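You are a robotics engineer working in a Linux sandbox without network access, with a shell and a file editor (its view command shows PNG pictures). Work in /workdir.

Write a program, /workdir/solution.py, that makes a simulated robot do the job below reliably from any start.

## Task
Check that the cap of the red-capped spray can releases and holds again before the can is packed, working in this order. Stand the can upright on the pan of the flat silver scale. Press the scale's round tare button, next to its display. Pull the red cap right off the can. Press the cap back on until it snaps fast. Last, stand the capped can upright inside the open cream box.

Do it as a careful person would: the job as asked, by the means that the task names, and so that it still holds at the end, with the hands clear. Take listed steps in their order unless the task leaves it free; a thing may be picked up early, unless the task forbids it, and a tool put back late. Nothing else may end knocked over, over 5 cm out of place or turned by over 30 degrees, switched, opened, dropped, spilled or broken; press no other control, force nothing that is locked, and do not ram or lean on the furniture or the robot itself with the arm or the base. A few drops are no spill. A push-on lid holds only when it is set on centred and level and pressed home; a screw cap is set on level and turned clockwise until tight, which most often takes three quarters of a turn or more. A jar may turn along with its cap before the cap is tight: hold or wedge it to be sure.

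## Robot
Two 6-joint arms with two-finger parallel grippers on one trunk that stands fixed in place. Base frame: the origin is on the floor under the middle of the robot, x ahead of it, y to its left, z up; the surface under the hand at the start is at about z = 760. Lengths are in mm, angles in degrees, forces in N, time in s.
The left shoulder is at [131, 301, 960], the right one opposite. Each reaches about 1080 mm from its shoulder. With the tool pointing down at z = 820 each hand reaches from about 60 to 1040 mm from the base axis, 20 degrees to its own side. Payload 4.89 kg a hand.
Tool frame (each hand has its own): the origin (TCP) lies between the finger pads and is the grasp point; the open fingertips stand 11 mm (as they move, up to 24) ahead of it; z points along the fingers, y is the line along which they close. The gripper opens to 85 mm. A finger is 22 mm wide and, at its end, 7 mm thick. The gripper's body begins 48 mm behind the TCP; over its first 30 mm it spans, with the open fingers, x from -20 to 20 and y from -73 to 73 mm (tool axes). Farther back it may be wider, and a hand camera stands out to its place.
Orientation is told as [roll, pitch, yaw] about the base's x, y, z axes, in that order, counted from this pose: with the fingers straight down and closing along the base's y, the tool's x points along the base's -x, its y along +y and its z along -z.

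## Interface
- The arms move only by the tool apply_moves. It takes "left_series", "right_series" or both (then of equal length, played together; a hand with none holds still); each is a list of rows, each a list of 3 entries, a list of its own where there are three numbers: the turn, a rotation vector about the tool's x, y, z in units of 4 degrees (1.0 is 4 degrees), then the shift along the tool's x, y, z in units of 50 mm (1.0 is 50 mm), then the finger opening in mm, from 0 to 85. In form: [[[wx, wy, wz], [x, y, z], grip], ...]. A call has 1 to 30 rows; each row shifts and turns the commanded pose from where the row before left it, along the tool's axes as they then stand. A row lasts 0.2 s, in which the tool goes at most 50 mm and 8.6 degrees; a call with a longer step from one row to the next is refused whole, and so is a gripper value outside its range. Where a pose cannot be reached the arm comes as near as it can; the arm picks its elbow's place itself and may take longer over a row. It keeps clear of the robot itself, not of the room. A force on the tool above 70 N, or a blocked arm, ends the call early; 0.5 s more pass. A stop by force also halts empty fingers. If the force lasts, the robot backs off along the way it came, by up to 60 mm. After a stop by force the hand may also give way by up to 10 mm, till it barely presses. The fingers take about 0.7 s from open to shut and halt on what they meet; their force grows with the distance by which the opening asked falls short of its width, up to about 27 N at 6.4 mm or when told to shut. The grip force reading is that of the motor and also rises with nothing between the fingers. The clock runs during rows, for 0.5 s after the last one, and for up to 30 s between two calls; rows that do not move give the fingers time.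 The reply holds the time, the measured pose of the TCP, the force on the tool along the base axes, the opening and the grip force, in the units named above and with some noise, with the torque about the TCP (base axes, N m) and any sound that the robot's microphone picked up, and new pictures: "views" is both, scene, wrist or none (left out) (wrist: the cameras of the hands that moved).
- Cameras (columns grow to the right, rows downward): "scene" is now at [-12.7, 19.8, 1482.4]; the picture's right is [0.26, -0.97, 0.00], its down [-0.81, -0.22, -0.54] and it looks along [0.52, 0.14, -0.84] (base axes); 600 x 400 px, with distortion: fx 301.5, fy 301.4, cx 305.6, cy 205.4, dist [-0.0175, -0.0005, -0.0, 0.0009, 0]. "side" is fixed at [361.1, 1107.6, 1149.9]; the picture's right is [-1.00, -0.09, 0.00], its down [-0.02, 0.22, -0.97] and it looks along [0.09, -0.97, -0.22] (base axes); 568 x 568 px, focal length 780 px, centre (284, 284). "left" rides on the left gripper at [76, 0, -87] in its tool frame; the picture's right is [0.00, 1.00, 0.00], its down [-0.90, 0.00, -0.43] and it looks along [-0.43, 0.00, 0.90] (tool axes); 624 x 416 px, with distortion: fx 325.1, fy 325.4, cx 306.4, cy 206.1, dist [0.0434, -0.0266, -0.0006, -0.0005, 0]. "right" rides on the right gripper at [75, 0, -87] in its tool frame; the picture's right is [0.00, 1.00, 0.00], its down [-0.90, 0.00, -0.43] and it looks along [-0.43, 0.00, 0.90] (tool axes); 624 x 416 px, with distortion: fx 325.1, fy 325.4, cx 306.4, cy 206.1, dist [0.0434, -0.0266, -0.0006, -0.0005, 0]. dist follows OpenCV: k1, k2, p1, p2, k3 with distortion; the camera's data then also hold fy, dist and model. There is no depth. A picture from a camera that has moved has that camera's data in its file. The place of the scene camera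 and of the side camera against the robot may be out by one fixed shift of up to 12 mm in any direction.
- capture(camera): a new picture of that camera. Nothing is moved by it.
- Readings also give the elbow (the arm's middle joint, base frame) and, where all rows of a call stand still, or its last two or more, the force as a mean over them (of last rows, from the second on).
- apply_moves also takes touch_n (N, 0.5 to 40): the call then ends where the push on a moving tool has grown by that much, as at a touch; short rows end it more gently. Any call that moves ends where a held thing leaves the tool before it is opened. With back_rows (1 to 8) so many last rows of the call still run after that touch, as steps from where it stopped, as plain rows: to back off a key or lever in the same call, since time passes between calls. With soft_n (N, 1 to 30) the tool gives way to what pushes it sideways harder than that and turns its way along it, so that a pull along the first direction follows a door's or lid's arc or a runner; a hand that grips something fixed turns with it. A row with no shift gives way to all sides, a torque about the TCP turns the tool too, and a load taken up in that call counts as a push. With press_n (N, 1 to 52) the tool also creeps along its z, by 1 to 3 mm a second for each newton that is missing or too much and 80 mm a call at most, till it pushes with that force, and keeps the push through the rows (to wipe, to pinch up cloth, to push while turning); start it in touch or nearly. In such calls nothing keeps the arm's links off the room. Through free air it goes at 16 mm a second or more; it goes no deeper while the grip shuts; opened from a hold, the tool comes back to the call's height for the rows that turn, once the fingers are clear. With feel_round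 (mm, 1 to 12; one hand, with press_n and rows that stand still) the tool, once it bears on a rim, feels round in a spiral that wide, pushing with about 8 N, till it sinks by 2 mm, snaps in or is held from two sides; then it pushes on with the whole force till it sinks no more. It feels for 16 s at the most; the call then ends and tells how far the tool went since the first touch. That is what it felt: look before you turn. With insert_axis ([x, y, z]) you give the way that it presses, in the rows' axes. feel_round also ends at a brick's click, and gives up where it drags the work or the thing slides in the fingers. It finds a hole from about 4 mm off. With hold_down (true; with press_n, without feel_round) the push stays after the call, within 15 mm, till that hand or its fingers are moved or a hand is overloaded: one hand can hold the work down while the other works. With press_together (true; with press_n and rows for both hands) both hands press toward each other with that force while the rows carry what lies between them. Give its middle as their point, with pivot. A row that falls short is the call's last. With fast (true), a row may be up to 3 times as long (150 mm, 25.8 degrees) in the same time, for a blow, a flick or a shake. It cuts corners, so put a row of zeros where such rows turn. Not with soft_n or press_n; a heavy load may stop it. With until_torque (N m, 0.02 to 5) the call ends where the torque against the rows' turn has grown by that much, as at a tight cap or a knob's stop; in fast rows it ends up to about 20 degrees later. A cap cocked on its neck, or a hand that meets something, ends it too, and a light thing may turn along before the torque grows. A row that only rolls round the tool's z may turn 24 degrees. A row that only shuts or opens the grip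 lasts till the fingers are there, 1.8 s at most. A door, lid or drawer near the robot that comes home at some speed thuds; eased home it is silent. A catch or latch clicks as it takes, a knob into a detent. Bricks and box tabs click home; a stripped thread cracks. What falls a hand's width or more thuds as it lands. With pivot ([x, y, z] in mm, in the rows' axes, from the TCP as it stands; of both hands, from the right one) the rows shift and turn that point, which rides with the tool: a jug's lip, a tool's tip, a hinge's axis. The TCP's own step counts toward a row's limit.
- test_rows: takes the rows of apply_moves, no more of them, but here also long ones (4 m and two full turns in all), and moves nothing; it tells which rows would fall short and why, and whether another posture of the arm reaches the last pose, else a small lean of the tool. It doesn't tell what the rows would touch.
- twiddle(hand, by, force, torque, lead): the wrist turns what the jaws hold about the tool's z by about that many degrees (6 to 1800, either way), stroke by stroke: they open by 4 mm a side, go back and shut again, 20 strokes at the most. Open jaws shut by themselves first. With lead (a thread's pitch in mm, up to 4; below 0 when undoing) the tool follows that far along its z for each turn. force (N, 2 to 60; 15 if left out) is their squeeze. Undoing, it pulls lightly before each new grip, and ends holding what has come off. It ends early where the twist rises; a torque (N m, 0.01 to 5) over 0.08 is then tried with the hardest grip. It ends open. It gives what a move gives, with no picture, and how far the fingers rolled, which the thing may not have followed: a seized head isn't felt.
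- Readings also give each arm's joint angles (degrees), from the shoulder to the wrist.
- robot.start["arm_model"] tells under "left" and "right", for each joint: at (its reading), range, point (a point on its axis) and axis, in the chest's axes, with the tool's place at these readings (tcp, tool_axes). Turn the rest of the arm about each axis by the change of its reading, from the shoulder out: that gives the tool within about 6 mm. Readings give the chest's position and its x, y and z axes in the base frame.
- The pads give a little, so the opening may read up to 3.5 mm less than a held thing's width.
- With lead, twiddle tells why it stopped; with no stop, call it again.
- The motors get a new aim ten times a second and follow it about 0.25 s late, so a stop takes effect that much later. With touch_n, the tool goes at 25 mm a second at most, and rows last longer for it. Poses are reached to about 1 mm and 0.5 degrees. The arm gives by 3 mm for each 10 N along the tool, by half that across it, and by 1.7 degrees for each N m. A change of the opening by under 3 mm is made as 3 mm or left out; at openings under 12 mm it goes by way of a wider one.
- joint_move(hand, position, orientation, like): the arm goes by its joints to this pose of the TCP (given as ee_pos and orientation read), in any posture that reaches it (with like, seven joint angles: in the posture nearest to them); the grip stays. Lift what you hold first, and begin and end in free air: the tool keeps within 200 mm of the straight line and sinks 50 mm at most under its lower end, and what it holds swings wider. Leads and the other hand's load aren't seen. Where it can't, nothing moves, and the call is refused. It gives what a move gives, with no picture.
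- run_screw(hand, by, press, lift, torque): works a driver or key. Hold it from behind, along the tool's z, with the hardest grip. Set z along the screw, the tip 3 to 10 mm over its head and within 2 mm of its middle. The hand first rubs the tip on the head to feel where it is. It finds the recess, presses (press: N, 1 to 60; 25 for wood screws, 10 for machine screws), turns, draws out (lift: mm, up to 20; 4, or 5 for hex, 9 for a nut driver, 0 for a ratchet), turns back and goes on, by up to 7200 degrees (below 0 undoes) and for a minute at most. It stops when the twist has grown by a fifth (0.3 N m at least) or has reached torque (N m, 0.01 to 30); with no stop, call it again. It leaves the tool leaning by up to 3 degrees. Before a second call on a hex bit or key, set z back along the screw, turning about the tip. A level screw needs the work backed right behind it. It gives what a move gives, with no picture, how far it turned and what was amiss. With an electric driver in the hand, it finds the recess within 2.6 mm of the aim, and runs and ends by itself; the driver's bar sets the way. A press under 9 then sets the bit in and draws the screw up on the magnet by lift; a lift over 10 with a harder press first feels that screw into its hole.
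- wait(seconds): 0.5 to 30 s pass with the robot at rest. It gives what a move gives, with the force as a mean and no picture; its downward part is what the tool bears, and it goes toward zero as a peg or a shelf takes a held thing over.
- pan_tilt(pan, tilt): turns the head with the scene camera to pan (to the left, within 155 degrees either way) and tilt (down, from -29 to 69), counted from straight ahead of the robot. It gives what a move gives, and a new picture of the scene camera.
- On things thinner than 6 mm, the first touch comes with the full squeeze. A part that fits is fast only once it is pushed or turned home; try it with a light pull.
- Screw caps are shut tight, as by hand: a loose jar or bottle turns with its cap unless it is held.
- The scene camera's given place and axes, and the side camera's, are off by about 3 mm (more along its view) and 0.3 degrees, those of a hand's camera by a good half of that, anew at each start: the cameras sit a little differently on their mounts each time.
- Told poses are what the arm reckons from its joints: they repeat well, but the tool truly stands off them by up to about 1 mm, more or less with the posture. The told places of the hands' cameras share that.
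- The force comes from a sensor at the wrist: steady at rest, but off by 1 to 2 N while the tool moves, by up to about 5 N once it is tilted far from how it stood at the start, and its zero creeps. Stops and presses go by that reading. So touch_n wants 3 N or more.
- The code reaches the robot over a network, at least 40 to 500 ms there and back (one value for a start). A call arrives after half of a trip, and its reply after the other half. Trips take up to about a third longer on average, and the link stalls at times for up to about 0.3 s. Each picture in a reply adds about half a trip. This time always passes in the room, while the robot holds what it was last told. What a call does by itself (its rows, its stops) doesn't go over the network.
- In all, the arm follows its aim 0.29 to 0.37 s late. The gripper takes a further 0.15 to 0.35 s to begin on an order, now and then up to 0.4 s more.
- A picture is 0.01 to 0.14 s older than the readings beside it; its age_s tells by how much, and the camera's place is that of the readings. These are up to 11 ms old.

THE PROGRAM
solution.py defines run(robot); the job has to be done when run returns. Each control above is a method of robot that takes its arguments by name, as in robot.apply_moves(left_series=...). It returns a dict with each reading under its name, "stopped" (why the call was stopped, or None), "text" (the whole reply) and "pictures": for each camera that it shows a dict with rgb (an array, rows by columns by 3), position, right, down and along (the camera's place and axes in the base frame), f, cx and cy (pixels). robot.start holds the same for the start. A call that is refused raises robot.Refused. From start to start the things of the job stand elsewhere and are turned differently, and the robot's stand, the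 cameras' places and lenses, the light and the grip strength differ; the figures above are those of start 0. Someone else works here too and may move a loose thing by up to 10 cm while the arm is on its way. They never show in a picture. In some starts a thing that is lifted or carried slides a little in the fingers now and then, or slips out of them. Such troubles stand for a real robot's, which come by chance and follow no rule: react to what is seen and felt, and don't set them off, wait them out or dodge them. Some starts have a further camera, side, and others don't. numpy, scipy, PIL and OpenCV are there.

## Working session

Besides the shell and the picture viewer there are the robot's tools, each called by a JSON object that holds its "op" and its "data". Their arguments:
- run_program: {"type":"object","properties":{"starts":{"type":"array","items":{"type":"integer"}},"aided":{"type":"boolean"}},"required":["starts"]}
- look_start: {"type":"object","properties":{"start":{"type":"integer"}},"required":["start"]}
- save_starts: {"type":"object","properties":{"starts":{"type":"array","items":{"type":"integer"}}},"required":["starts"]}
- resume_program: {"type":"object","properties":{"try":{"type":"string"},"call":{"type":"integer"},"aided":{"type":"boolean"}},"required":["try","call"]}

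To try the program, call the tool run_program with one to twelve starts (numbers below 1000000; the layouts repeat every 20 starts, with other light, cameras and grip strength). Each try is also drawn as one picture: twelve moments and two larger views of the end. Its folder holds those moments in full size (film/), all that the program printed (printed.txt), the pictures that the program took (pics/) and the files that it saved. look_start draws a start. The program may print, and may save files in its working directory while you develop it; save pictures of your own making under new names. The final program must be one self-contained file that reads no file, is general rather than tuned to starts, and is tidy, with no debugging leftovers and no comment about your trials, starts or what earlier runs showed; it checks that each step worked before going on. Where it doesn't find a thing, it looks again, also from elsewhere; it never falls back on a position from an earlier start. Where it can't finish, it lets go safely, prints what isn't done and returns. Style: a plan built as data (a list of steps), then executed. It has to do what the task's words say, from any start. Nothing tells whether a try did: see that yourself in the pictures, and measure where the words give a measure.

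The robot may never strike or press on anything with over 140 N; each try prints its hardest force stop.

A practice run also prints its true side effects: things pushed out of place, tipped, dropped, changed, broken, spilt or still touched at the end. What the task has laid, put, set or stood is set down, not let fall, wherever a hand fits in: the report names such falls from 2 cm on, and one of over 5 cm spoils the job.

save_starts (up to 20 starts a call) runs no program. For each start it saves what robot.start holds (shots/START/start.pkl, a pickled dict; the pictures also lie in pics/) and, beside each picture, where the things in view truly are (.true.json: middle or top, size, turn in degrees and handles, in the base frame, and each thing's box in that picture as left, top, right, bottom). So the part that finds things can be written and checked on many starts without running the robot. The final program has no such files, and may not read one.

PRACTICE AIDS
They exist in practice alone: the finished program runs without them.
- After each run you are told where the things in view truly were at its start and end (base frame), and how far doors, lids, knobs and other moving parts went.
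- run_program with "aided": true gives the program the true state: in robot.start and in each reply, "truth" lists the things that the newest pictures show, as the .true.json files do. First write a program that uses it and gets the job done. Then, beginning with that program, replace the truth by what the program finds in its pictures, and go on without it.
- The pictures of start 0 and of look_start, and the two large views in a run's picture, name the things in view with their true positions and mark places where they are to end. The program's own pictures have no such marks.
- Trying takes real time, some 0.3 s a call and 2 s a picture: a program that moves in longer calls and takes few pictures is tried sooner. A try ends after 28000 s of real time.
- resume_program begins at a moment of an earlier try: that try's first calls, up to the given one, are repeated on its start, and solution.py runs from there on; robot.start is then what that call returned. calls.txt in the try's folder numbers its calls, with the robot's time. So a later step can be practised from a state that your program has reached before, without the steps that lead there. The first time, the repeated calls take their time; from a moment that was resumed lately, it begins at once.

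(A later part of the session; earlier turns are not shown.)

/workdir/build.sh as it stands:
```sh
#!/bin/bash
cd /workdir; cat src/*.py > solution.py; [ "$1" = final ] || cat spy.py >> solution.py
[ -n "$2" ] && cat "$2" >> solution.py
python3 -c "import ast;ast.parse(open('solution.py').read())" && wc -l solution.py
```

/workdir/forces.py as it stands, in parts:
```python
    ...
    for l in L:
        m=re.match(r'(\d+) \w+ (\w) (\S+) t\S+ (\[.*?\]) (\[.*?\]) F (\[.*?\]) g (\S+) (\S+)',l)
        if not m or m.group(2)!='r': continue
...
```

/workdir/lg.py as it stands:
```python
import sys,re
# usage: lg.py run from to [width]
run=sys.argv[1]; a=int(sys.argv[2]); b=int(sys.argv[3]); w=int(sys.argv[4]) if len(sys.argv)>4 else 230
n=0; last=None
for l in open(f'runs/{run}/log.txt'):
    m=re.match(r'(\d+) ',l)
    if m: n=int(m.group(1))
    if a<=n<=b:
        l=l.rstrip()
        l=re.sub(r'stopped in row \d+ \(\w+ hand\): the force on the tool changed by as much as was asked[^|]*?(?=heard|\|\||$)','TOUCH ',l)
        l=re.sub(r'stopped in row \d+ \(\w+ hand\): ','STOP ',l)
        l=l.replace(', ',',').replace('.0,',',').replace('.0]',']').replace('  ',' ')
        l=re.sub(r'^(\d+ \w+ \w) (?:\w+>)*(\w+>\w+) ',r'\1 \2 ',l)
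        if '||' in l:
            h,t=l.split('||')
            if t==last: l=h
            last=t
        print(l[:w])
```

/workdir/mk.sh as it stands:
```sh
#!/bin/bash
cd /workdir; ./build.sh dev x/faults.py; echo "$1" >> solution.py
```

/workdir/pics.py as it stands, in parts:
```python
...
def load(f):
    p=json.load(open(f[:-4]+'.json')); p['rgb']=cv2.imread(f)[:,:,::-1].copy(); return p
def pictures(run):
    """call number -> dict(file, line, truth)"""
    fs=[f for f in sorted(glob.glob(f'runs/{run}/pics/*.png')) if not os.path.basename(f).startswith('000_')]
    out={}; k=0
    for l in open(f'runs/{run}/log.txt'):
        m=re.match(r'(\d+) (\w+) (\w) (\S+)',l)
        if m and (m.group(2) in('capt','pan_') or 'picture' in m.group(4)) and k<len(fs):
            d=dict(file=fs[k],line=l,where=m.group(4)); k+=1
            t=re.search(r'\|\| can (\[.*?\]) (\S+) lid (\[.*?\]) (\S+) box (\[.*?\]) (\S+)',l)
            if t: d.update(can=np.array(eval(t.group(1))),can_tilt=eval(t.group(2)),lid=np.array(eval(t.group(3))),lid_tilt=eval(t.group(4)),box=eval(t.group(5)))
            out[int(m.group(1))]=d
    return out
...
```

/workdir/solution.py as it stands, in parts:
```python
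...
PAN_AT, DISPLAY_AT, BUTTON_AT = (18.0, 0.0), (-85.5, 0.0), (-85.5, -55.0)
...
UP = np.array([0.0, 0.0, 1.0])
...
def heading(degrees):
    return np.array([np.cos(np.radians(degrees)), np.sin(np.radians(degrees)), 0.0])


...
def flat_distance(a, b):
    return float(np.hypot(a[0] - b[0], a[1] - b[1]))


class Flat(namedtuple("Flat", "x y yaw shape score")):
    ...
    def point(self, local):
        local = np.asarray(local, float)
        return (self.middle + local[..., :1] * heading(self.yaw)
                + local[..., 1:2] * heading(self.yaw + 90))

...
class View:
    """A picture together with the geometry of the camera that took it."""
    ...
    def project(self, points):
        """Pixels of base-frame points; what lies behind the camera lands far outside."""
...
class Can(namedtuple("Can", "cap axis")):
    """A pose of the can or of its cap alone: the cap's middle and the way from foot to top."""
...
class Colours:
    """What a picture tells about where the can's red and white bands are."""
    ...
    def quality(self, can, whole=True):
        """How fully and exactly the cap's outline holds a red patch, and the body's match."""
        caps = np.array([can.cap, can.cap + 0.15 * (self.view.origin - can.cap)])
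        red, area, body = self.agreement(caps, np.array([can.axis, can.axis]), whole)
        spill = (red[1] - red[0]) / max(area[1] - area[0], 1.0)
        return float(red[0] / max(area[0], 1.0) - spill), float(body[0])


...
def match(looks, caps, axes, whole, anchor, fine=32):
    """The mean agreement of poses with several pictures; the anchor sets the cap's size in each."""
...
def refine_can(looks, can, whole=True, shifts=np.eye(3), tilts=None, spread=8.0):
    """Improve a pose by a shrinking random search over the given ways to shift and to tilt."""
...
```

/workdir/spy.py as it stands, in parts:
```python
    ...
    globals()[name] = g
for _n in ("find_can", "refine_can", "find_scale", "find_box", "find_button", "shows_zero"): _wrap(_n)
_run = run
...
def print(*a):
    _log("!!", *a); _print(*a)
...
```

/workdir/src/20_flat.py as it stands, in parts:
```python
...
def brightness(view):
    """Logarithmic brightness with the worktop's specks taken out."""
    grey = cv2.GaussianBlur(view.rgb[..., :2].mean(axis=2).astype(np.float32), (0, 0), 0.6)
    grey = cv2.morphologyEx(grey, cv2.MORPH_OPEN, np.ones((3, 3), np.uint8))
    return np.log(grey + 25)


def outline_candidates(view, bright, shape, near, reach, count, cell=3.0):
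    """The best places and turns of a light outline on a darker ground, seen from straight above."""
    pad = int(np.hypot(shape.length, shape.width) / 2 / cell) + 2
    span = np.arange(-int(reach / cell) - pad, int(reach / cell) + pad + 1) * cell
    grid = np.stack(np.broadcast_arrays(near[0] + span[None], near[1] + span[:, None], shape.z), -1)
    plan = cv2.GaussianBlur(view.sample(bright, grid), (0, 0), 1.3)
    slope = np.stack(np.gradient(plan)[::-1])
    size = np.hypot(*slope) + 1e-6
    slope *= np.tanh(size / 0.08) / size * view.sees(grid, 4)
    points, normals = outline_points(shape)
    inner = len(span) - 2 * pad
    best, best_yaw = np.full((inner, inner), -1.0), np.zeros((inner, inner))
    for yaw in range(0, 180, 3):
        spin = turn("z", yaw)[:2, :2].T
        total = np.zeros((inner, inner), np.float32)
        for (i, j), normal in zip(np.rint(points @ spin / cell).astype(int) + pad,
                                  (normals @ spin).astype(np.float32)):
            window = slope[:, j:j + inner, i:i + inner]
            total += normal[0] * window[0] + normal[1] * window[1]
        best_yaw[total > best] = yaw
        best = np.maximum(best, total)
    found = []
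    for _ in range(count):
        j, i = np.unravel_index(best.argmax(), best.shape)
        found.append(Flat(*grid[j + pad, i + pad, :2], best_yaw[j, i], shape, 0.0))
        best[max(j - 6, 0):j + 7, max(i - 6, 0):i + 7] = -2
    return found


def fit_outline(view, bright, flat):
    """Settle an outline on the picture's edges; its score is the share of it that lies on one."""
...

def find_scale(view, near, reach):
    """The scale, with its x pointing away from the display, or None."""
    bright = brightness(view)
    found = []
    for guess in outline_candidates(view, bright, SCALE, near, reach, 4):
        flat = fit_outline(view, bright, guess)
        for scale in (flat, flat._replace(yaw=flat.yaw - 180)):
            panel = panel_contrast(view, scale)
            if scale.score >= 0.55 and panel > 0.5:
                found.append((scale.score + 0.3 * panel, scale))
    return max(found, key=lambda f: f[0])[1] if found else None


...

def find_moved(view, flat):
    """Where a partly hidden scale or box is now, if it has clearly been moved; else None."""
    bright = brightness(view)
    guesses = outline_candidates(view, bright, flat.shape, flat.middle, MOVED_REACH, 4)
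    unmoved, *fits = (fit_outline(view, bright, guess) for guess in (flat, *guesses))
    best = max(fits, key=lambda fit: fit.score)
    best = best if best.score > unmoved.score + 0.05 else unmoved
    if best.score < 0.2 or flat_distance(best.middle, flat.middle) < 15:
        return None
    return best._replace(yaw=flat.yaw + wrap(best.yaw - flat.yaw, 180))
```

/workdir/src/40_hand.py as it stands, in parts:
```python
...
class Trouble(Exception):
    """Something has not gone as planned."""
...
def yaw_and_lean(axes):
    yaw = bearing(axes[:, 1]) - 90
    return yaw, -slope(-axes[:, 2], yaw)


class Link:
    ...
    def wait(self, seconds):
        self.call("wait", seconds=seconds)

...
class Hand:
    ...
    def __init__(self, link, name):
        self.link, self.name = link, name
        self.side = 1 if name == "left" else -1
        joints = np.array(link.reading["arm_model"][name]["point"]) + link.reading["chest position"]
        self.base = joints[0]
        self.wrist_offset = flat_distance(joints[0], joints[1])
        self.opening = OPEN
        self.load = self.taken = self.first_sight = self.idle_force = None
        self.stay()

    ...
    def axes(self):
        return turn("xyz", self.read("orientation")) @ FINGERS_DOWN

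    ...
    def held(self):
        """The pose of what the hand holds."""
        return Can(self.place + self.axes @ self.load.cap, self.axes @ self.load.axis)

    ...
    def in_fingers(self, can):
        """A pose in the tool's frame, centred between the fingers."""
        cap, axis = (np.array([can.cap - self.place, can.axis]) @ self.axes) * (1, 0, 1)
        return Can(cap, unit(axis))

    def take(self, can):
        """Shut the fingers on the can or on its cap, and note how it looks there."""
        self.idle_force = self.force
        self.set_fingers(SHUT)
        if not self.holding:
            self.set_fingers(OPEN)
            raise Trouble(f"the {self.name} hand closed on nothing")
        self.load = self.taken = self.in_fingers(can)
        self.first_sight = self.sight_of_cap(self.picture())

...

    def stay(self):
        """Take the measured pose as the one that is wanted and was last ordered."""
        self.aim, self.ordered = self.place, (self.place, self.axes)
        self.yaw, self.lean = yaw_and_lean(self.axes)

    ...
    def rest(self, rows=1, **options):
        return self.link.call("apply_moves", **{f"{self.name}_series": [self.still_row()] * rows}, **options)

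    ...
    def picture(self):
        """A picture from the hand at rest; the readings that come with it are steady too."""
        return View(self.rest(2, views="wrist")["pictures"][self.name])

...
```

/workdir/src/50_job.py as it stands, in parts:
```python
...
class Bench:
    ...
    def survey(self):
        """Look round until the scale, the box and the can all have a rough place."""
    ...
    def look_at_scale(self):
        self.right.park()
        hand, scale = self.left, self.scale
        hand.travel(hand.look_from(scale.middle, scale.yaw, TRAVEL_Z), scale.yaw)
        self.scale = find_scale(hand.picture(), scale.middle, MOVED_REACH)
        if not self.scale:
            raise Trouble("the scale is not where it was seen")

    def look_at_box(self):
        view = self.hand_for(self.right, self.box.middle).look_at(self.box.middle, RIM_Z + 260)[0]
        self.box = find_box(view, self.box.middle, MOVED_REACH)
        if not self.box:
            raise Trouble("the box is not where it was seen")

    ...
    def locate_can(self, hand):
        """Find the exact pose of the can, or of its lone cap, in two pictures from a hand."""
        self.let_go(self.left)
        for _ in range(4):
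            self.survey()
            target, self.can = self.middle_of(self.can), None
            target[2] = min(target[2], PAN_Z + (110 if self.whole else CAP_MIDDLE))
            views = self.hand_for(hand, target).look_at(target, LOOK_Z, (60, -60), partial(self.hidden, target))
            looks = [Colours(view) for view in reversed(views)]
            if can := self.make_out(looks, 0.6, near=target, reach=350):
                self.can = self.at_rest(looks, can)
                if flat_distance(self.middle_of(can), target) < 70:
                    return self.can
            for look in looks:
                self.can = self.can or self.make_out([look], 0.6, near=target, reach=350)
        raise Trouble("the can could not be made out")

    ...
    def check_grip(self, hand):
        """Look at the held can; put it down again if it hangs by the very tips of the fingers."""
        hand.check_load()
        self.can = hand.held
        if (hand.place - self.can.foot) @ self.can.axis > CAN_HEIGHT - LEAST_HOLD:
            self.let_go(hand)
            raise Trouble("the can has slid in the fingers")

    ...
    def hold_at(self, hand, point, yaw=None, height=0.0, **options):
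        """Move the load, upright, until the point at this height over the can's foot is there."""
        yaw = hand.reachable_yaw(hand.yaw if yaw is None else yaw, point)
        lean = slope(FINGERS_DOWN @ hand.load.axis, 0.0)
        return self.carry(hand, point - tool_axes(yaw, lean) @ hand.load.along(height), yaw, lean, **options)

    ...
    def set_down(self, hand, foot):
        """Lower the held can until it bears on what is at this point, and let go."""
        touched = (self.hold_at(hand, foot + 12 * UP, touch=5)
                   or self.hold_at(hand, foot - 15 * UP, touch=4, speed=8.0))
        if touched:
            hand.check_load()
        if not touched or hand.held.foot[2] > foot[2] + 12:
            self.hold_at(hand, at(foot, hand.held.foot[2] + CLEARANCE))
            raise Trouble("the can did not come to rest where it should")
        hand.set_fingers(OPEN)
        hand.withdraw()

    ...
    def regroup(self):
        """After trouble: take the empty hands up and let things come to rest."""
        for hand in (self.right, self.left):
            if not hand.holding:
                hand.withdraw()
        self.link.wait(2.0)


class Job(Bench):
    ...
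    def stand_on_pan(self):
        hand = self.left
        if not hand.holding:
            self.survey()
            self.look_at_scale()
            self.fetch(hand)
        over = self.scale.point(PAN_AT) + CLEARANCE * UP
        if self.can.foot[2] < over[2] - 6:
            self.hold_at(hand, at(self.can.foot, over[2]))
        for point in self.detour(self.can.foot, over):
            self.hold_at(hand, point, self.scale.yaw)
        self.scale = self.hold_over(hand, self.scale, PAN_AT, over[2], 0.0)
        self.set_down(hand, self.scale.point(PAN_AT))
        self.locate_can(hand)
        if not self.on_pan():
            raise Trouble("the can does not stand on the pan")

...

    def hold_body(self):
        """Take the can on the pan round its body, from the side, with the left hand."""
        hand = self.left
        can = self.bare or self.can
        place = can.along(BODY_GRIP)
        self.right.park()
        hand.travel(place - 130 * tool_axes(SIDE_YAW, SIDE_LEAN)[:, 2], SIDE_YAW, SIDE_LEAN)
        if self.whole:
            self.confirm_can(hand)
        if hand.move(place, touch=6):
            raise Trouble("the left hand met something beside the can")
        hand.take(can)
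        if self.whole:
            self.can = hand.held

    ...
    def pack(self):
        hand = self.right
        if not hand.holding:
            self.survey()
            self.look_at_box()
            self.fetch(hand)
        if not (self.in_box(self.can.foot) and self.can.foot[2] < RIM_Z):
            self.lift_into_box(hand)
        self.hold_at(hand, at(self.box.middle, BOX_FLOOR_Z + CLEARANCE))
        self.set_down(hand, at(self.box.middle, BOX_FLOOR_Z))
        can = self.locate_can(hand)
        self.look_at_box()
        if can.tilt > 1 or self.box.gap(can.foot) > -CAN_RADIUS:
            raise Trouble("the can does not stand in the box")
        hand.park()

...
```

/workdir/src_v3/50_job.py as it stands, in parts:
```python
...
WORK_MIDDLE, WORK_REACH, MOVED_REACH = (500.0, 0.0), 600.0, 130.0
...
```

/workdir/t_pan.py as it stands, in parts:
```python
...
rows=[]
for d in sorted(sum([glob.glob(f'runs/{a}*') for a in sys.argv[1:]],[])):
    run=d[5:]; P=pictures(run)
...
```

```bash
cd /workdir && python3 - <<'EOF'
p='src/20_flat.py'
s=open(p).read()
s=s.replace("def outline_candidates(view, bright, shape, near, reach, count, cell=3.0):","def outline_candidates(view, bright, shape, near, reach, yaws=range(0, 180, 3), count=4, cell=3.0):")
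s=s.replace("    for yaw in range(0, 180, 3):\n","    for yaw in yaws:\n")
s=s.replace("near, reach, 4):","near, reach):")
s=s.replace("and panel > 0.5:","and panel > 0.3:")
old=s[s.index("def find_moved"):]
new='''def find_moved(view, flat):
    """Where a partly hidden scale or box is now, if it has clearly been moved; else None."""
    bright = brightness(view)
    yaws = flat.yaw + np.arange(-30, 31, 3)
    guesses = outline_candidates(view, bright, flat.shape, flat.middle, MOVED_REACH, yaws)
    unmoved, *fits = (fit_outline(view, bright, guess) for guess in (flat, *guesses))
    best = max(fits, key=lambda fit: fit.score)
    best = best if best.score > unmoved.score + 0.05 else unmoved
    return best if best.score > 0.2 and flat_distance(best.middle, flat.middle) > 15 else None
'''
s=s.replace(old,new)
open(p,'w').write(s)

p='src/40_hand.py'
s=open(p).read()
s=s.replace("        self.load = self.taken = self.first_sight = self.idle_force = None\n","        self.load = self.bias = self.idle_force = None\n")
old=s[s.index("        self.load = self.taken = self.in_fingers(can)"):s.index("    def stay(self):")]
new='''        self.load, self.bias = self.in_fingers(can), np.zeros(3)
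        self.bias = self.seen_shift(self.picture(), UP, heading(self.yaw))

    def seen_shift(self, view, *ways):
        """How far along these ways the held cap is seen off its expected place, in the tool's frame."""
        look = Colours(view, last_row=view.project(self.place)[1])
        expected = Can(self.held.cap + self.axes @ self.bias, self.held.axis)
        seen = refine_can([look], expected, whole=False, shifts=np.array(ways), tilts=(), spread=12.0)
        return (seen.cap - expected.cap) @ self.axes * (look.quality(seen, whole=False)[0] > 0.5)

    def check_load(self):
        """Look whether the load has slid in the fingers; give the picture."""
        view = self.picture()
        if not self.holding:
            raise Trouble(f"the {self.name} hand lost what it held")
        slid = self.seen_shift(view, UP)
        if np.linalg.norm(slid) > 3:
            self.load = Can(self.load.cap + slid, self.load.axis)
        return view

'''
s=s.replace(old,new)
open(p,'w').write(s)

p='src/50_job.py'
s=open(p).read()
s=s.replace("self.hold_at(hand, foot - 15 * UP, touch=4, speed=8.0)","self.hold_at(hand, foot - 30 * UP, touch=4, speed=8.0)")
s=s.replace('''        self.set_down(hand, self.scale.point(PAN_AT))
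''','''        self.set_down(hand, self.scale.point(PAN_AT))
        self.look_at_scale()
''')
s=s.replace('''        """After trouble: take the empty hands up and let things come to rest."""''','''        """After trouble: take the empty hands up, let things come to rest and find what is lost."""''')
s=s.replace('''        self.link.wait(2.0)
''','''        self.link.wait(2.0)
        self.survey()
''')
s=s.replace('''            self.survey()
            self.look_at_scale()
''','''            self.look_at_scale()
''').replace('''            self.survey()
            self.look_at_box()
''','''            self.look_at_box()
''')
open(p,'w').write(s)
EOF
grep -n "taken\|first_sight" src/*.py; ./build.sh final
cat > t_slide.py <<'EOF'
import sys, re, glob, numpy as np, cv2
from solution import *
from pics import pictures, load
class H(Hand):
    def __init__(s): pass
    def set(s,l):
        m=re.match(r'(\d+) \w+ (\w) (\S+) t\S+ (\[.*?\]) (\[.*?\])',l); s.p=np.array(eval(m.group(4))); s.o=eval(m.group(5)); s.name=m.group(2); s.yaw,s.lean=yaw_and_lean(s.axes)
    def read(s,k): return np.array({'ee_pos':s.p,'orientation':s.o}[k],float)
rng=np.random.default_rng(1)
for d in sorted(sum([glob.glob(f'runs/{a}*') for a in sys.argv[1:]],[])):
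    run=d[5:]; P=pictures(run); hands={'l':H(),'r':H()}; out=[]
    for n,p in P.items():
        if 'lid' not in p or p['lid_tilt'] is None or p['lid_tilt']>3 or 'hold_body' in p['where']: continue
        h=hands[p['line'].split()[2]]
        if 'take>picture' in p['where']:
            h.set(p['line']); err=np.r_[rng.normal(0,3,2),0]; h.load=h.in_fingers(Can(p['lid']+err,UP)); h.bias=np.zeros(3)
            h.bias=h.seen_shift(View(load(p['file'])),UP,heading(h.yaw)); out.append(f'| {n} b{h.bias.round(0)[[0,2]].astype(int).tolist()}'.replace(' ',''))
        elif 'check_load' in p['where'] and hasattr(h,'load'):
            h.set(p['line']); slid=h.seen_shift(View(load(p['file'])),UP)
            if np.linalg.norm(slid)>3: h.load=Can(h.load.cap+slid,h.load.axis)
            out.append(f'{slid[2]:.0f}(e{h.held.cap[2]-p["lid"][2]:.0f})')
    print(run,' '.join(out)[:400])
EOF
python3 t_slide.py 025 019 018
```

```text
src/20_flat.py:21:    """Logarithmic brightness with the worktop's specks taken out."""
src/50_job.py:296:        """Lift what a hand has just taken, and check that it comes along."""
1518 solution.py
018_start10 |18b[-1,-1] 0(e-0) |80b[5,-1] -0(e0) 0(e-0) -1(e0) |122b[4,-4] |186b[-7,17] -1(e-0) |394b[2,-4] -0(e-1) |443b[3,-4] 0(e-0) 2(e0) |470b[1,-4] 1(e0) 0(e-0) -1(e1) -0(e-0)Traceback (most recent call last):
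  File "/workdir/t_slide.py", line 14, in <module>
    h=hands[p['line'].split()[2]]
      ~~~~~^^^^^^^^^^^^^^^^^^^^^^
KeyError: 's'
```

```bash
cd /workdir && sed -i "s/h=hands\[p\['line'\].split()\[2\]\]/h=hands.get(p['line'].split()[2])/" t_slide.py && python3 t_slide.py 025 019 018 016 015
```

```text
015_start2 |18b[2,-5] -0(e0) -3(e0) -3(e0) |60b[3,-9]
015_start4 |18b[-1,2] -0(e-1) 2(e-1) 1(e-0) |60b[2,-3]
015_start6 |18b[-1,-2] -0(e-1) -2(e-0) -1(e0) |60b[0,5]
016_start2 |18b[-1,2] 1(e-0) -2(e-0) -2(e0) |60b[6,-9] |121b[-3,13] -1(e0) |153b[3,-7] |177b[3,-3] 1(e-0) |203b[9,-6] -0(e-0) |247b[-6,-3] 1(e-0) 1(e0) 0(e0) |275b[3,-7] -0(e-1) -0(e-1)
016_start4 |18b[-1,-1] 1(e-0) 2(e-1) 1(e-0) |60b[1,-3] |123b[0,11]
016_start6 |18b[-2,1] -1(e-0) -2(e-0) -3(e-0) |60b[-6,4] |169b[-7,21] -3(e0) |201b[-6,4] |226b[-4,4] -1(e2) |252b[-1,2] -1(e2) |295b[-3,3] 0(e0) 0(e-0) 1(e0) |387b[0,-3] 2(e-1) 1(e0)
016_start7 |18b[3,-5] 1(e-0) 2(e0) 3(e-3) |60b[-1,-5] |94b[-1,-7] -1(e0) |128b[2,-6] |153b[-3,-5] -2(e0) -3(e3) -1(e3) |181b[1,-8] 1(e-0) 0(e0)
018_start10 |18b[3,-1] 0(e-1) |80b[3,-1] -0(e0) 0(e-0) -0(e0) |122b[3,-3] |186b[-10,17] -1(e-0) |394b[1,-4] -0(e-1) |443b[1,-3] 1(e-0) 2(e0) |470b[5,-3] 1(e1) -0(e-0) -0(e1) -0(e-0)
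018_start11 |18b[5,-3] -1(e0) |41b[4,-4] -0(e-0) -1(e-0) -1(e0) |83b[2,-6] |162b[-6,-4] 0(e-0) -1(e0) |188b[4,-5] -0(e-0) -1(e0) 2(e0) 1(e-0)
018_start4 |18b[-2,1] 0(e-1) |41b[0,-2] 1(e-0) 2(e0) 2(e-0) |83b[2,-2] |199b[-1,-1] 2(e0) |242b[-3,-1] 0(e-0) 1(e0) |268b[0,-2] -1(e-0) -0(e-1) -1(e0) -3(e3)
018_start8 |18b[-1,-2] 0(e0) |41b[0,-3] 0(e0) 3(e0) 2(e1) |83b[1,-7] 8(e-4) |159b[2,-4] 1(e0) 1(e0) |185b[-3,-7] 1(e0) 1(e1) 10(e-9) 1(e-10)
018_start9 |18b[3,1] -0(e0) |41b[-2,-2] 1(e-0) -0(e-0) -0(e0) |83b[-3,10] |183b[-11,26] -3(e0) |224b[-6,14] -0(e0) 1(e0) |250b[-5,11] 1(e-0) -1(e-1) 4(e-4) 1(e-4)
019_start1 |18b[8,-4] 1(e0) 0(e0) 0(e1) |60b[2,-4] -1(e0) |111b[6,-2] -0(e-0) -0(e0) 0(e-0) -0(e-0)
019_start12 |18b[-1,-2] -0(e0) 1(e0) -0(e-0) |60b[-2,-3] -1(e0) |100b[1,-1] -0(e0) -0(e0) -0(e0) -0(e-0)
019_start5 |18b[-3,1] -1(e-0) -2(e-1) -6(e5) |60b[-6,3] -1(e-0) |99b[-7,1] 4(e-5)
025_start0 |35b[3,6] -0(e-0) 0(e-0) -2(e-0) -2(e-1) -2(e0) -3(e-0) -2(e-0) -3(e3) 1(e3) 1(e2) 4(e-1) 0(e-1) -2(e-0)
025_start2 |32b[-3,-3] 0(e-0) -2(e-0) -2(e0) -1(e0) |76b[4,-5] 0(e0) |113b[3,-3] 1(e0) 1(e-0) -0(e0) -0(e-0) 0(e1)
025_start27 |32b[2,1] 0(e-0) 2(e0) 1(e0) -3(e0) -3(e0) -3(e0)
025_start4 |32b[3,-3] 1(e-0) 3(e-4) -1(e-3) -1(e-4) |76b[1,-3] 0(e0) |117b[-3,0] 0(e1) -0(e0) -1(e1) -1(e1) -2(e0)
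025_start6 |42b[-5,-1] -2(e-0) -2(e-1) -2(e-0) -2(e-0) |86b[-3,3] -1(e-0) |124b[-6,5] 2(e1) 1(e-0) 1(e-0) 0(e0) 2(e-0)
025_start8 |32b[4,-3] 1(e0) 0(e-1) 2(e0) 2(e0) |76b[0,-7] 0(e0) |113b[2,-6] 0(e0) 1(e-0) 1(e0) 2(e0) 1(e-0)
```

```bash
cd /workdir && sed -i 's/"find_can", "refine_can", "find_scale", "find_box",/"find_can", "refine_can", "find_scale", "find_box", "find_moved",/' spy.py && ./mk.sh 'FAULTS=("moved",)'
```

```text
1653 solution.py
```

{"op": "run_program", "data": {"starts": [27,0,3,7,10], "aided": true}}

```text
start 27: the program ran to its end; ended at 275 s after 145 calls; force stops 0; side effects: none; picture: runs/026_start27/film.png
truly, at the start (base frame, mm): penetrating oil can middle [429.0, -51.0, 841.0], turned -145.0 degrees; kitchen scale pan top [518.0, 270.0, 778.0], turned -90.0 degrees; kitchen scale tare button middle [414.0, 215.0, 779.0], slid to -0.0 (shut 0.0, open 2.0); A-marked box top [523.0, -299.0, 763.0], turned 83.0 degrees; A-marked box rear latch middle [540.0, -160.0, 911.0], turned to 165.0 degrees (shut 0.0, open 165.0); grey latch tongue middle [542.0, -150.0, 904.0], turned to 0.0 degrees (shut 0.0, open 20.0); grey latch tongue middle [504.0, -448.0, 904.0], turned to 0.0 degrees (shut 0.0, open 20.0); A-marked box middle [523.0, -299.0, 848.0], turned 83.0 degrees; lid middle [429.0, -51.0, 913.0], turned -145.0 degrees; kitchen scale middle [500.0, 270.0, 769.0], turned -90.0 degrees; loading pin middle [840.0, 270.0, 855.0], turned -70.0 degrees
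truly, at the end (base frame, mm): penetrating oil can middle [520.0, -300.0, 844.0], turned -158.0 degrees; kitchen scale pan top [518.0, 270.0, 778.0], turned -90.0 degrees; kitchen scale tare button middle [414.0, 215.0, 779.0], slid to -0.0 (shut 0.0, open 2.0); A-marked box front latch middle [506.0, -439.0, 911.0], turned to 165.0 degrees (shut 0.0, open 165.0); grey latch tongue middle [504.0, -448.0, 904.0], turned to 0.0 degrees (shut 0.0, open 20.0); lid middle [520.0, -300.0, 916.0], turned -156.0 degrees; A-marked box middle [523.0, -299.0, 848.0], turned 83.0 degrees
truly, parts that move: kitchen scale tare button slides from 0 (shut) to 2 (open) mm: -0 at the start, -0 to 1.5 on the way, -0 at the end; A-marked box rear latch turns from 0 (shut) to 165 (open) degrees: 165 at the start, 165 to 165 on the way, 165 at the end; grey latch tongue turns from 0 (shut) to 20 (open) degrees: 0 at the start, 0 to 0 on the way, 0 at the end; grey latch tongue turns from 0 (shut) to 20 (open) degrees: 0 at the start, 0 to 0 on the way, 0 at the end; grey latch tongue turns from 0 (shut) to 20 (open) degrees: 0 at the start, 0 to 0 on the way, 0 at the end; A-marked box front latch turns from 0 (shut) to 165 (open) degrees: 165 at the start, 165 to 165 on the way, 165 at the end; grey strap end turns from 0 (shut) to 33 (open) degrees: -0 at the start, -0 to -0 on the way, -0 at the end; collar grip turns from 0 (shut) to 40 (open) degrees: -0 at the start, -0 to -0 on the way, -0 at the end
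stand the can on the scale's pan: the can is not where it was seen
Done: the capped can stands in the box.

start 0: the program ran to its end; ended at 428 s after 182 calls; force stops 0; side effects: none; picture: runs/026_start0/film.png
truly, at the start (base frame, mm): penetrating oil can middle [307.0, 282.0, 841.0], turned -118.0 degrees; kitchen scale pan top [518.0, 320.0, 778.0], turned -90.0 degrees; kitchen scale tare button middle [414.0, 265.0, 779.0], slid to -0.0 (shut 0.0, open 2.0); A-marked box top [571.0, -222.0, 763.0], turned 172.0 degrees; A-marked box front latch middle [710.0, -241.0, 911.0], turned to 165.0 degrees (shut 0.0, open 165.0); grey latch tongue middle [720.0, -242.0, 904.0], turned to 0.0 degrees (shut 0.0, open 20.0); A-marked box middle [571.0, -222.0, 848.0], turned 172.0 degrees; A-marked box rear latch middle [432.0, -203.0, 911.0], turned to 165.0 degrees (shut 0.0, open 165.0); grey latch tongue middle [422.0, -202.0, 904.0], turned to 0.0 degrees (shut 0.0, open 20.0); collar grip middle [846.0, -412.0, 802.0], turned to -0.0 degrees (shut 0.0, open 40.0); collar grip middle [831.0, -383.0, 775.0], turned to -0.0 degrees (shut 0.0, open 40.0); spring collar middle [826.0, -420.0, 791.0], turned 163.0 degrees; spring collar middle [827.0, -407.0, 771.0], turned -134.0 degrees; collar grip middle [887.0, -431.0, 782.0], turned to -0.0 degrees (shut 0.0, open 40.0); collar grip middle [810.0, -501.0, 775.0], turned to -0.0 degrees (shut 0.0, open 40.0); spring collar middle [863.0, -436.0, 783.0], turned 154.0 degrees
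truly, at the end (base frame, mm): penetrating oil can middle [569.0, -222.0, 844.0], turned -68.0 degrees; kitchen scale pan top [518.0, 320.0, 778.0], turned -90.0 degrees; kitchen scale tare button middle [414.0, 265.0, 779.0], slid to -0.0 (shut 0.0, open 2.0); A-marked box rear latch middle [432.0, -203.0, 911.0], turned to 165.0 degrees (shut 0.0, open 165.0); lid middle [569.0, -222.0, 916.0], turned -64.0 degrees; grey latch tongue middle [422.0, -202.0, 904.0], turned to 0.0 degrees (shut 0.0, open 20.0); kitchen scale middle [500.0, 320.0, 769.0], turned -90.0 degrees
truly, parts that move: kitchen scale tare button slides from 0 (shut) to 2 (open) mm: -0 at the start, -0 to 1 on the way, -0 at the end; A-marked box front latch turns from 0 (shut) to 165 (open) degrees: 165 at the start, 165 to 165 on the way, 165 at the end; grey latch tongue turns from 0 (shut) to 20 (open) degrees: 0 at the start, 0 to 0 on the way, 0 at the end; A-marked box rear latch turns from 0 (shut) to 165 (open) degrees: 165 at the start, 165 to 165 on the way, 165 at the end; grey latch tongue turns from 0 (shut) to 20 (open) degrees: 0 at the start, 0 to 0 on the way, 0 at the end; collar grip turns from 0 (shut) to 40 (open) degrees: -0 at the start, -0 to -0 on the way, -0 at the end; collar grip turns from 0 (shut) to 40 (open) degrees: -0 at the start, -0 to -0 on the way, -0 at the end; collar grip turns from 0 (shut) to 40 (open) degrees: -0 at the start, -0 to -0 on the way, -0 at the end
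stand the can on the scale's pan: the can is not where it was seen
stand the can on the scale's pan: the can has slid in the fingers
Done: the capped can stands in the box.

start 3: the program ran to its end; ended at 269 s after 147 calls; force stops 0; side effects: none; picture: runs/026_start3/film.png
truly, at the start (base frame, mm): penetrating oil can middle [363.0, 116.0, 841.0], turned -39.0 degrees; kitchen scale pan top [518.0, 320.0, 778.0], turned -90.0 degrees; kitchen scale tare button middle [414.0, 265.0, 779.0], slid to -0.0 (shut 0.0, open 2.0); lid middle [363.0, 116.0, 913.0], turned -39.0 degrees; A-marked box rear latch middle [599.0, -300.0, 911.0], turned to 165.0 degrees (shut 0.0, open 165.0); A-marked box front latch middle [335.0, -202.0, 911.0], turned to 165.0 degrees (shut 0.0, open 165.0); grey latch tongue middle [608.0, -304.0, 904.0], turned to 0.0 degrees (shut 0.0, open 20.0); grey latch tongue middle [326.0, -198.0, 904.0], turned to 0.0 degrees (shut 0.0, open 20.0); A-marked box middle [467.0, -251.0, 848.0], turned -21.0 degrees; kitchen scale middle [500.0, 320.0, 769.0], turned -90.0 degrees
truly, at the end (base frame, mm): penetrating oil can middle [469.0, -253.0, 844.0], turned 16.0 degrees; kitchen scale pan top [518.0, 320.0, 778.0], turned -90.0 degrees; kitchen scale tare button middle [414.0, 265.0, 779.0], slid to -0.0 (shut 0.0, open 2.0); lid middle [469.0, -253.0, 916.0], turned 16.0 degrees; A-marked box rear latch middle [599.0, -300.0, 911.0], turned to 165.0 degrees (shut 0.0, open 165.0); grey latch tongue middle [608.0, -304.0, 904.0], turned to 0.0 degrees (shut 0.0, open 20.0); A-marked box middle [467.0, -251.0, 848.0], turned -21.0 degrees; A-marked box front latch middle [335.0, -202.0, 911.0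], turned to 165.0 degrees (shut 0.0, open 165.0); grey latch tongue middle [326.0, -198.0, 904.0], turned to 0.0 degrees (shut 0.0, open 20.0); kitchen scale middle [500.0, 320.0, 769.0], turned -90.0 degrees
truly, parts that move: kitchen scale tare button slides from 0 (shut) to 2 (open) mm: -0 at the start, -0 to 1 on the way, -0 at the end; A-marked box rear latch turns from 0 (shut) to 165 (open) degrees: 165 at the start, 165 to 165 on the way, 165 at the end; A-marked box front latch turns from 0 (shut) to 165 (open) degrees: 165 at the start, 165 to 165 on the way, 165 at the end; grey latch tongue turns from 0 (shut) to 20 (open) degrees: 0 at the start, 0 to 0 on the way, 0 at the end; grey latch tongue turns from 0 (shut) to 20 (open) degrees: 0 at the start, 0 to 0 on the way, 0 at the end; grey strap end turns from 0 (shut) to 33 (open) degrees: -0 at the start, -0 to -0 on the way, -0 at the end; collar grip turns from 0 (shut) to 40 (open) degrees: -0 at the start, -0 to -0 on the way, -0 at the end; collar grip turns from 0 (shut) to 40 (open) degrees: -0 at the start, -0 to -0 on the way, -0 at the end
stand the can on the scale's pan: the can is not where it was seen
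Done: the capped can stands in the box.

start 7: the program ran to its end; ended at 289 s after 145 calls; force stops 0; side effects: none; picture: runs/026_start7/film.png
truly, at the start (base frame, mm): penetrating oil can middle [429.0, -51.0, 841.0], turned -145.0 degrees; kitchen scale pan top [518.0, 270.0, 778.0], turned -90.0 degrees; kitchen scale tare button middle [414.0, 215.0, 779.0], slid to -0.0 (shut 0.0, open 2.0); A-marked box top [523.0, -299.0, 763.0], turned 83.0 degrees; A-marked box rear latch middle [540.0, -160.0, 911.0], turned to 165.0 degrees (shut 0.0, open 165.0); grey latch tongue middle [542.0, -150.0, 904.0], turned to 0.0 degrees (shut 0.0, open 20.0); A-marked box middle [523.0, -299.0, 848.0], turned 83.0 degrees; lid middle [429.0, -51.0, 913.0], turned -145.0 degrees; grey latch tongue middle [504.0, -448.0, 904.0], turned to 0.0 degrees (shut 0.0, open 20.0); kitchen scale middle [500.0, 270.0, 769.0], turned -90.0 degrees; loading pin middle [840.0, 270.0, 855.0], turned -70.0 degrees
truly, at the end (base frame, mm): penetrating oil can middle [519.0, -296.0, 844.0], turned -155.0 degrees; kitchen scale pan top [518.0, 270.0, 778.0], turned -90.0 degrees; kitchen scale tare button middle [414.0, 215.0, 779.0], slid to -0.0 (shut 0.0, open 2.0); A-marked box front latch middle [506.0, -439.0, 911.0], turned to 165.0 degrees (shut 0.0, open 165.0); grey latch tongue middle [504.0, -448.0, 904.0], turned to 0.0 degrees (shut 0.0, open 20.0); lid middle [519.0, -296.0, 916.0], turned -154.0 degrees; A-marked box middle [523.0, -299.0, 848.0], turned 83.0 degrees
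truly, parts that move: kitchen scale tare button slides from 0 (shut) to 2 (open) mm: -0 at the start, -0 to 1.6 on the way, -0 at the end; A-marked box rear latch turns from 0 (shut) to 165 (open) degrees: 165 at the start, 165 to 165 on the way, 165 at the end; grey latch tongue turns from 0 (shut) to 20 (open) degrees: 0 at the start, 0 to 0 on the way, 0 at the end; grey latch tongue turns from 0 (shut) to 20 (open) degrees: 0 at the start, 0 to 0 on the way, 0 at the end; grey latch tongue turns from 0 (shut) to 20 (open) degrees: 0 at the start, 0 to 0 on the way, 0 at the end; A-marked box front latch turns from 0 (shut) to 165 (open) degrees: 165 at the start, 165 to 165 on the way, 165 at the end; grey strap end turns from 0 (shut) to 33 (open) degrees: -0 at the start, -0 to -0 on the way, -0 at the end; collar grip turns from 0 (shut) to 40 (open) degrees: -0 at the start, -0 to -0 on the way, -0 at the end
stand the can on the scale's pan: the can is not where it was seen
Done: the capped can stands in the box.

start 10: the program ran to its end; ended at 309 s after 146 calls; force stops 0; side effects: none; picture: runs/026_start10/film.png
truly, at the start (base frame, mm): penetrating oil can middle [239.0, -156.0, 841.0], turned -86.0 degrees; kitchen scale pan top [518.0, 220.0, 778.0], turned -90.0 degrees; kitchen scale tare button middle [414.0, 165.0, 779.0], slid to -0.0 (shut 0.0, open 2.0); A-marked box top [563.0, -287.0, 763.0], turned 162.0 degrees; A-marked box front latch middle [697.0, -331.0, 911.0], turned to 165.0 degrees (shut 0.0, open 165.0); grey latch tongue middle [706.0, -334.0, 904.0], turned to 0.0 degrees (shut 0.0, open 20.0); A-marked box middle [563.0, -287.0, 848.0], turned 162.0 degrees; A-marked box rear latch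 middle [429.0, -243.0, 911.0], turned to 165.0 degrees (shut 0.0, open 165.0); kitchen scale middle [500.0, 220.0, 769.0], turned -90.0 degrees; grey latch tongue middle [420.0, -240.0, 904.0], turned to 0.0 degrees (shut 0.0, open 20.0); collar grip middle [846.0, -512.0, 802.0], turned to -0.0 degrees (shut 0.0, open 40.0); collar grip middle [831.0, -483.0, 775.0], turned to -0.0 degrees (shut 0.0, open 40.0); spring collar middle [826.0, -520.0, 791.0], turned 163.0 degrees; loading pin middle [840.0, 220.0, 855.0], turned -70.0 degrees; spring collar middle [827.0, -507.0, 771.0], turned -134.0 degrees; collar grip middle [810.0, -601.0, 775.0], turned to -0.0 degrees (shut 0.0, open 40.0)
truly, at the end (base frame, mm): penetrating oil can middle [560.0, -289.0, 844.0], turned 4.0 degrees; kitchen scale pan top [518.0, 220.0, 778.0], turned -90.0 degrees; kitchen scale tare button middle [414.0, 165.0, 779.0], slid to -0.0 (shut 0.0, open 2.0); lid middle [560.0, -289.0, 916.0], turned 4.0 degrees; A-marked box rear latch middle [429.0, -243.0, 911.0], turned to 165.0 degrees (shut 0.0, open 165.0); grey latch tongue middle [420.0, -240.0, 904.0], turned to 0.0 degrees (shut 0.0, open 20.0); A-marked box front latch middle [697.0, -331.0, 911.0], turned to 165.0 degrees (shut 0.0, open 165.0); A-marked box middle [563.0, -287.0, 848.0], turned 162.0 degrees; grey latch tongue middle [706.0, -334.0, 904.0], turned to 0.0 degrees (shut 0.0, open 20.0)
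truly, parts that move: kitchen scale tare button slides from 0 (shut) to 2 (open) mm: -0 at the start, -0 to 1.4 on the way, -0 at the end; A-marked box front latch turns from 0 (shut) to 165 (open) degrees: 165 at the start, 165 to 165 on the way, 165 at the end; grey latch tongue turns from 0 (shut) to 20 (open) degrees: 0 at the start, 0 to 0 on the way, 0 at the end; A-marked box rear latch turns from 0 (shut) to 165 (open) degrees: 165 at the start, 165 to 165 on the way, 165 at the end; grey latch tongue turns from 0 (shut) to 20 (open) degrees: 0 at the start, 0 to 0 on the way, 0 at the end; collar grip turns from 0 (shut) to 40 (open) degrees: -0 at the start, -0 to -0 on the way, -0 at the end; collar grip turns from 0 (shut) to 40 (open) degrees: -0 at the start, -0 to -0 on the way, -0 at the end; collar grip turns from 0 (shut) to 40 (open) degrees: -0 at the start, -0 to -0 on the way, -0 at the end
stand the can on the scale's pan: the can is not where it was seen
Done: the capped can stands in the box.
```

```bash
cd /workdir && for s in 27 0 3 7 10; do echo "-- $s"; grep -E "FAULT|find_moved" runs/026_start$s/log.txt | tr -s ' ' | tr '\n' ';'; echo; done; python3 lg.py 026_start0 30 50 190
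```

```text
-- 27
!! FAULT off [-5.0, 65.0, 0.0];!! FAULT off [-42.0, 63.0, 0.0]; = find_moved Flat(498.0,272.8,0.2 s0.49) ; = find_moved None ;!! FAULT off [-29.0, 41.0, 0.0]; = find_moved Flat(524.8,-303.0,82.9 s0.54) ; = find_moved None ;
-- 0
!! FAULT off [56.0, -44.0, 0.0];!! FAULT off [-31.0, -50.0, 0.0]; = find_moved Flat(496.7,322.6,-0.1 s0.62) ; = find_moved None ;!! FAULT off [9.0, -43.0, 0.0]; = find_moved Flat(566.4,-222.3,172.4 s0.53) ; = find_moved None ;
-- 3
!! FAULT off [62.0, -66.0, 0.0];!! FAULT off [-13.0, -52.0, 0.0]; = find_moved Flat(499.8,320.5,-0.3 s0.59) ; = find_moved None ;!! FAULT off [-61.0, 51.0, 0.0]; = find_moved Flat(469.5,-252.0,160.0 s0.53) ; = find_moved None ;
-- 7
!! FAULT off [61.0, 70.0, 0.0];!! FAULT off [58.0, -4.0, 0.0]; = find_moved Flat(500.3,270.4,0.2 s0.46) ; = find_moved None ;!! FAULT off [-63.0, 1.0, 0.0]; = find_moved Flat(524.8,-297.9,82.7 s0.66) ; = find_moved None ;
-- 10
!! FAULT off [82.0, 3.0, 0.0];!! FAULT off [41.0, 75.0, 0.0]; = find_moved Flat(498.2,222.7,0.1 s0.43) ; = find_moved None ;!! FAULT off [46.0, -61.0, 0.0]; = find_moved Flat(561.2,-286.7,161.9 s0.51) ; = find_moved None ;
30 appl l look_at>picture t79 [368.9,365.1,1080] [0.3,0.2,-156.2] F [0.5,0.1,0] g 85.2 0.0 || can [307,282,841] 0 lid [307,282,913] 0 box [571,-222] 172.0
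   = find_can Can[310.7,283,913.4] ax[0.01,0.01,1] [[0.94,0.79],[0.94,0.73]]
   = refine_can xy Can[309.7,282.4,913] ax[0,0,1] [[0.94,0.76],[0.91,0.74]]
31 test l can_travel>can_reach t-1 None None F None g None None 
32 test l can_travel>can_reach t-1 None None F None g None None 
33 appl l grasp>travel t88 [309.2,282.3,1030] [-0.1,5.3,-28.7] F [0.5,-0.2,-0.1] g 85.2 0.1 
34 appl l grasp>travel t89 [310.6,282.6,985.5] [0.3,4.9,-28.8] F [-0.1,-0.2,0.2] g 85.2 0.0 
35 appl l confirm_can>picture t91 [310.6,282.6,985.6] [0.3,4.9,-28.8] F [-0.1,-0.2,0.2] g 85.2 0.1 
   = refine_can xy Can[305,285.1,913] ax[0,0,1] [[0.93,0.32]]
36 appl l fetch>grasp t95 [309.3,281.7,909.3] [-0.1,4.6,-28.8] F [0.5,-0.2,0.2] g 85.2 0.1 
37 appl l confirm_can>picture t97 [309.2,281.7,909.4] [-0.1,4.6,-28.8] F [0.4,-0.2,0.1] g 85.2 0.0 
   = refine_can xy Can[304.9,285.1,913] ax[0,0,1] [[0.84,0.44]]
38 appl l take>set_fingers t100 [309,281.4,909.6] [-0.2,4.7,-28.8] F [0,-0.6,0.1] g 66.0 26.8 || can [307,283,841] 0 lid [308,283,913] 0 box [571,-222] 172.0
39 appl l take>picture t101 [309,281.4,909.6] [-0.2,4.7,-28.8] F [-0.1,-0.3,0.2] g 66.0 27.0 
   = refine_can xy Can[305.4,283.4,904.2] ax[0,0,1] [[0.75,0]]
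40 appl l fetch>lift t104 [310.2,282.9,977.7] [0.2,5,-28.8] F [-0.1,-0.1,-3.6] g 66.0 26.1 || can [309,284,872] 0 lid [309,284,944] 0 box [571,-222] 172.0
41 appl l check_load>picture t106 [310.3,282.9,977.6] [0.2,5,-28.8] F [0.1,0.1,-3.6] g 66.0 26.4 
   = refine_can xy Can[306.7,284.9,940.1] ax[0,-0.01,1] [[0.77,0]]
42 appl l check_grip>let_go t110 [310.5,283.2,946.5] [-0.1,5.3,-29.2] F [0.4,-0.3,-2.7] g 66.0 26.5 TOUCH || can [308,284,841] 0 lid [309,284,913] 0 box [571,-222] 172.0
43 appl l let_go>set_fingers t111 [310.5,283.2,946.6] [-0.1,5.3,-29.2] F [0.3,-0.4,0.3] g 84.8 0.0 || can [308,285,841] 0 lid [308,285,913] 0 box [571,-222] 172.0
44 appl l let_go>withdraw t113 [309.9,283,1030.3] [-0.1,5.2,-29.2] F [0.5,-0.6,-0.3] g 84.8 0.1 
!! stand the can on the scale's pan: the can has slid in the fingers
45 wait l regroup t116 [310,283,1030.2] [-0.1,5.3,-29.2] F [0.7,-0.5,-0.3] g 84.8 0.0 
46 appl l look_at_scale>travel t118 [410.9,322.9,1030] [0.1,0,-0.2] F [0.8,-0.4,0.1] g 84.8 0.0 
47 appl l look_at_scale>picture t120 [410.6,322.8,1030] [0.2,-0.1,-0.3] F [0.4,-0.4,0] g 84.8 0.0 
   = find_scale Flat(495.6,321.6,-0.4 s0.99)
48 test l can_travel>can_reach t-1 None None F None g None None 
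49 appl l look_at>travel t126 [386.9,243.4,1080.7] [0.3,-0.2,-163.5] F [0.5,0,0.1] g 84.8 0.1 
50 appl l look_at>picture t128 [386.9,243.2,1080.6] [0.3,-0.1,-163.5] F [0.4,0,0] g 84.8 0.1 
```

```bash
cd /workdir && ./mk.sh 'FAULTS=("low","near"); SEED=3; LEAN=(30,50)'
```

```text
1653 solution.py
```

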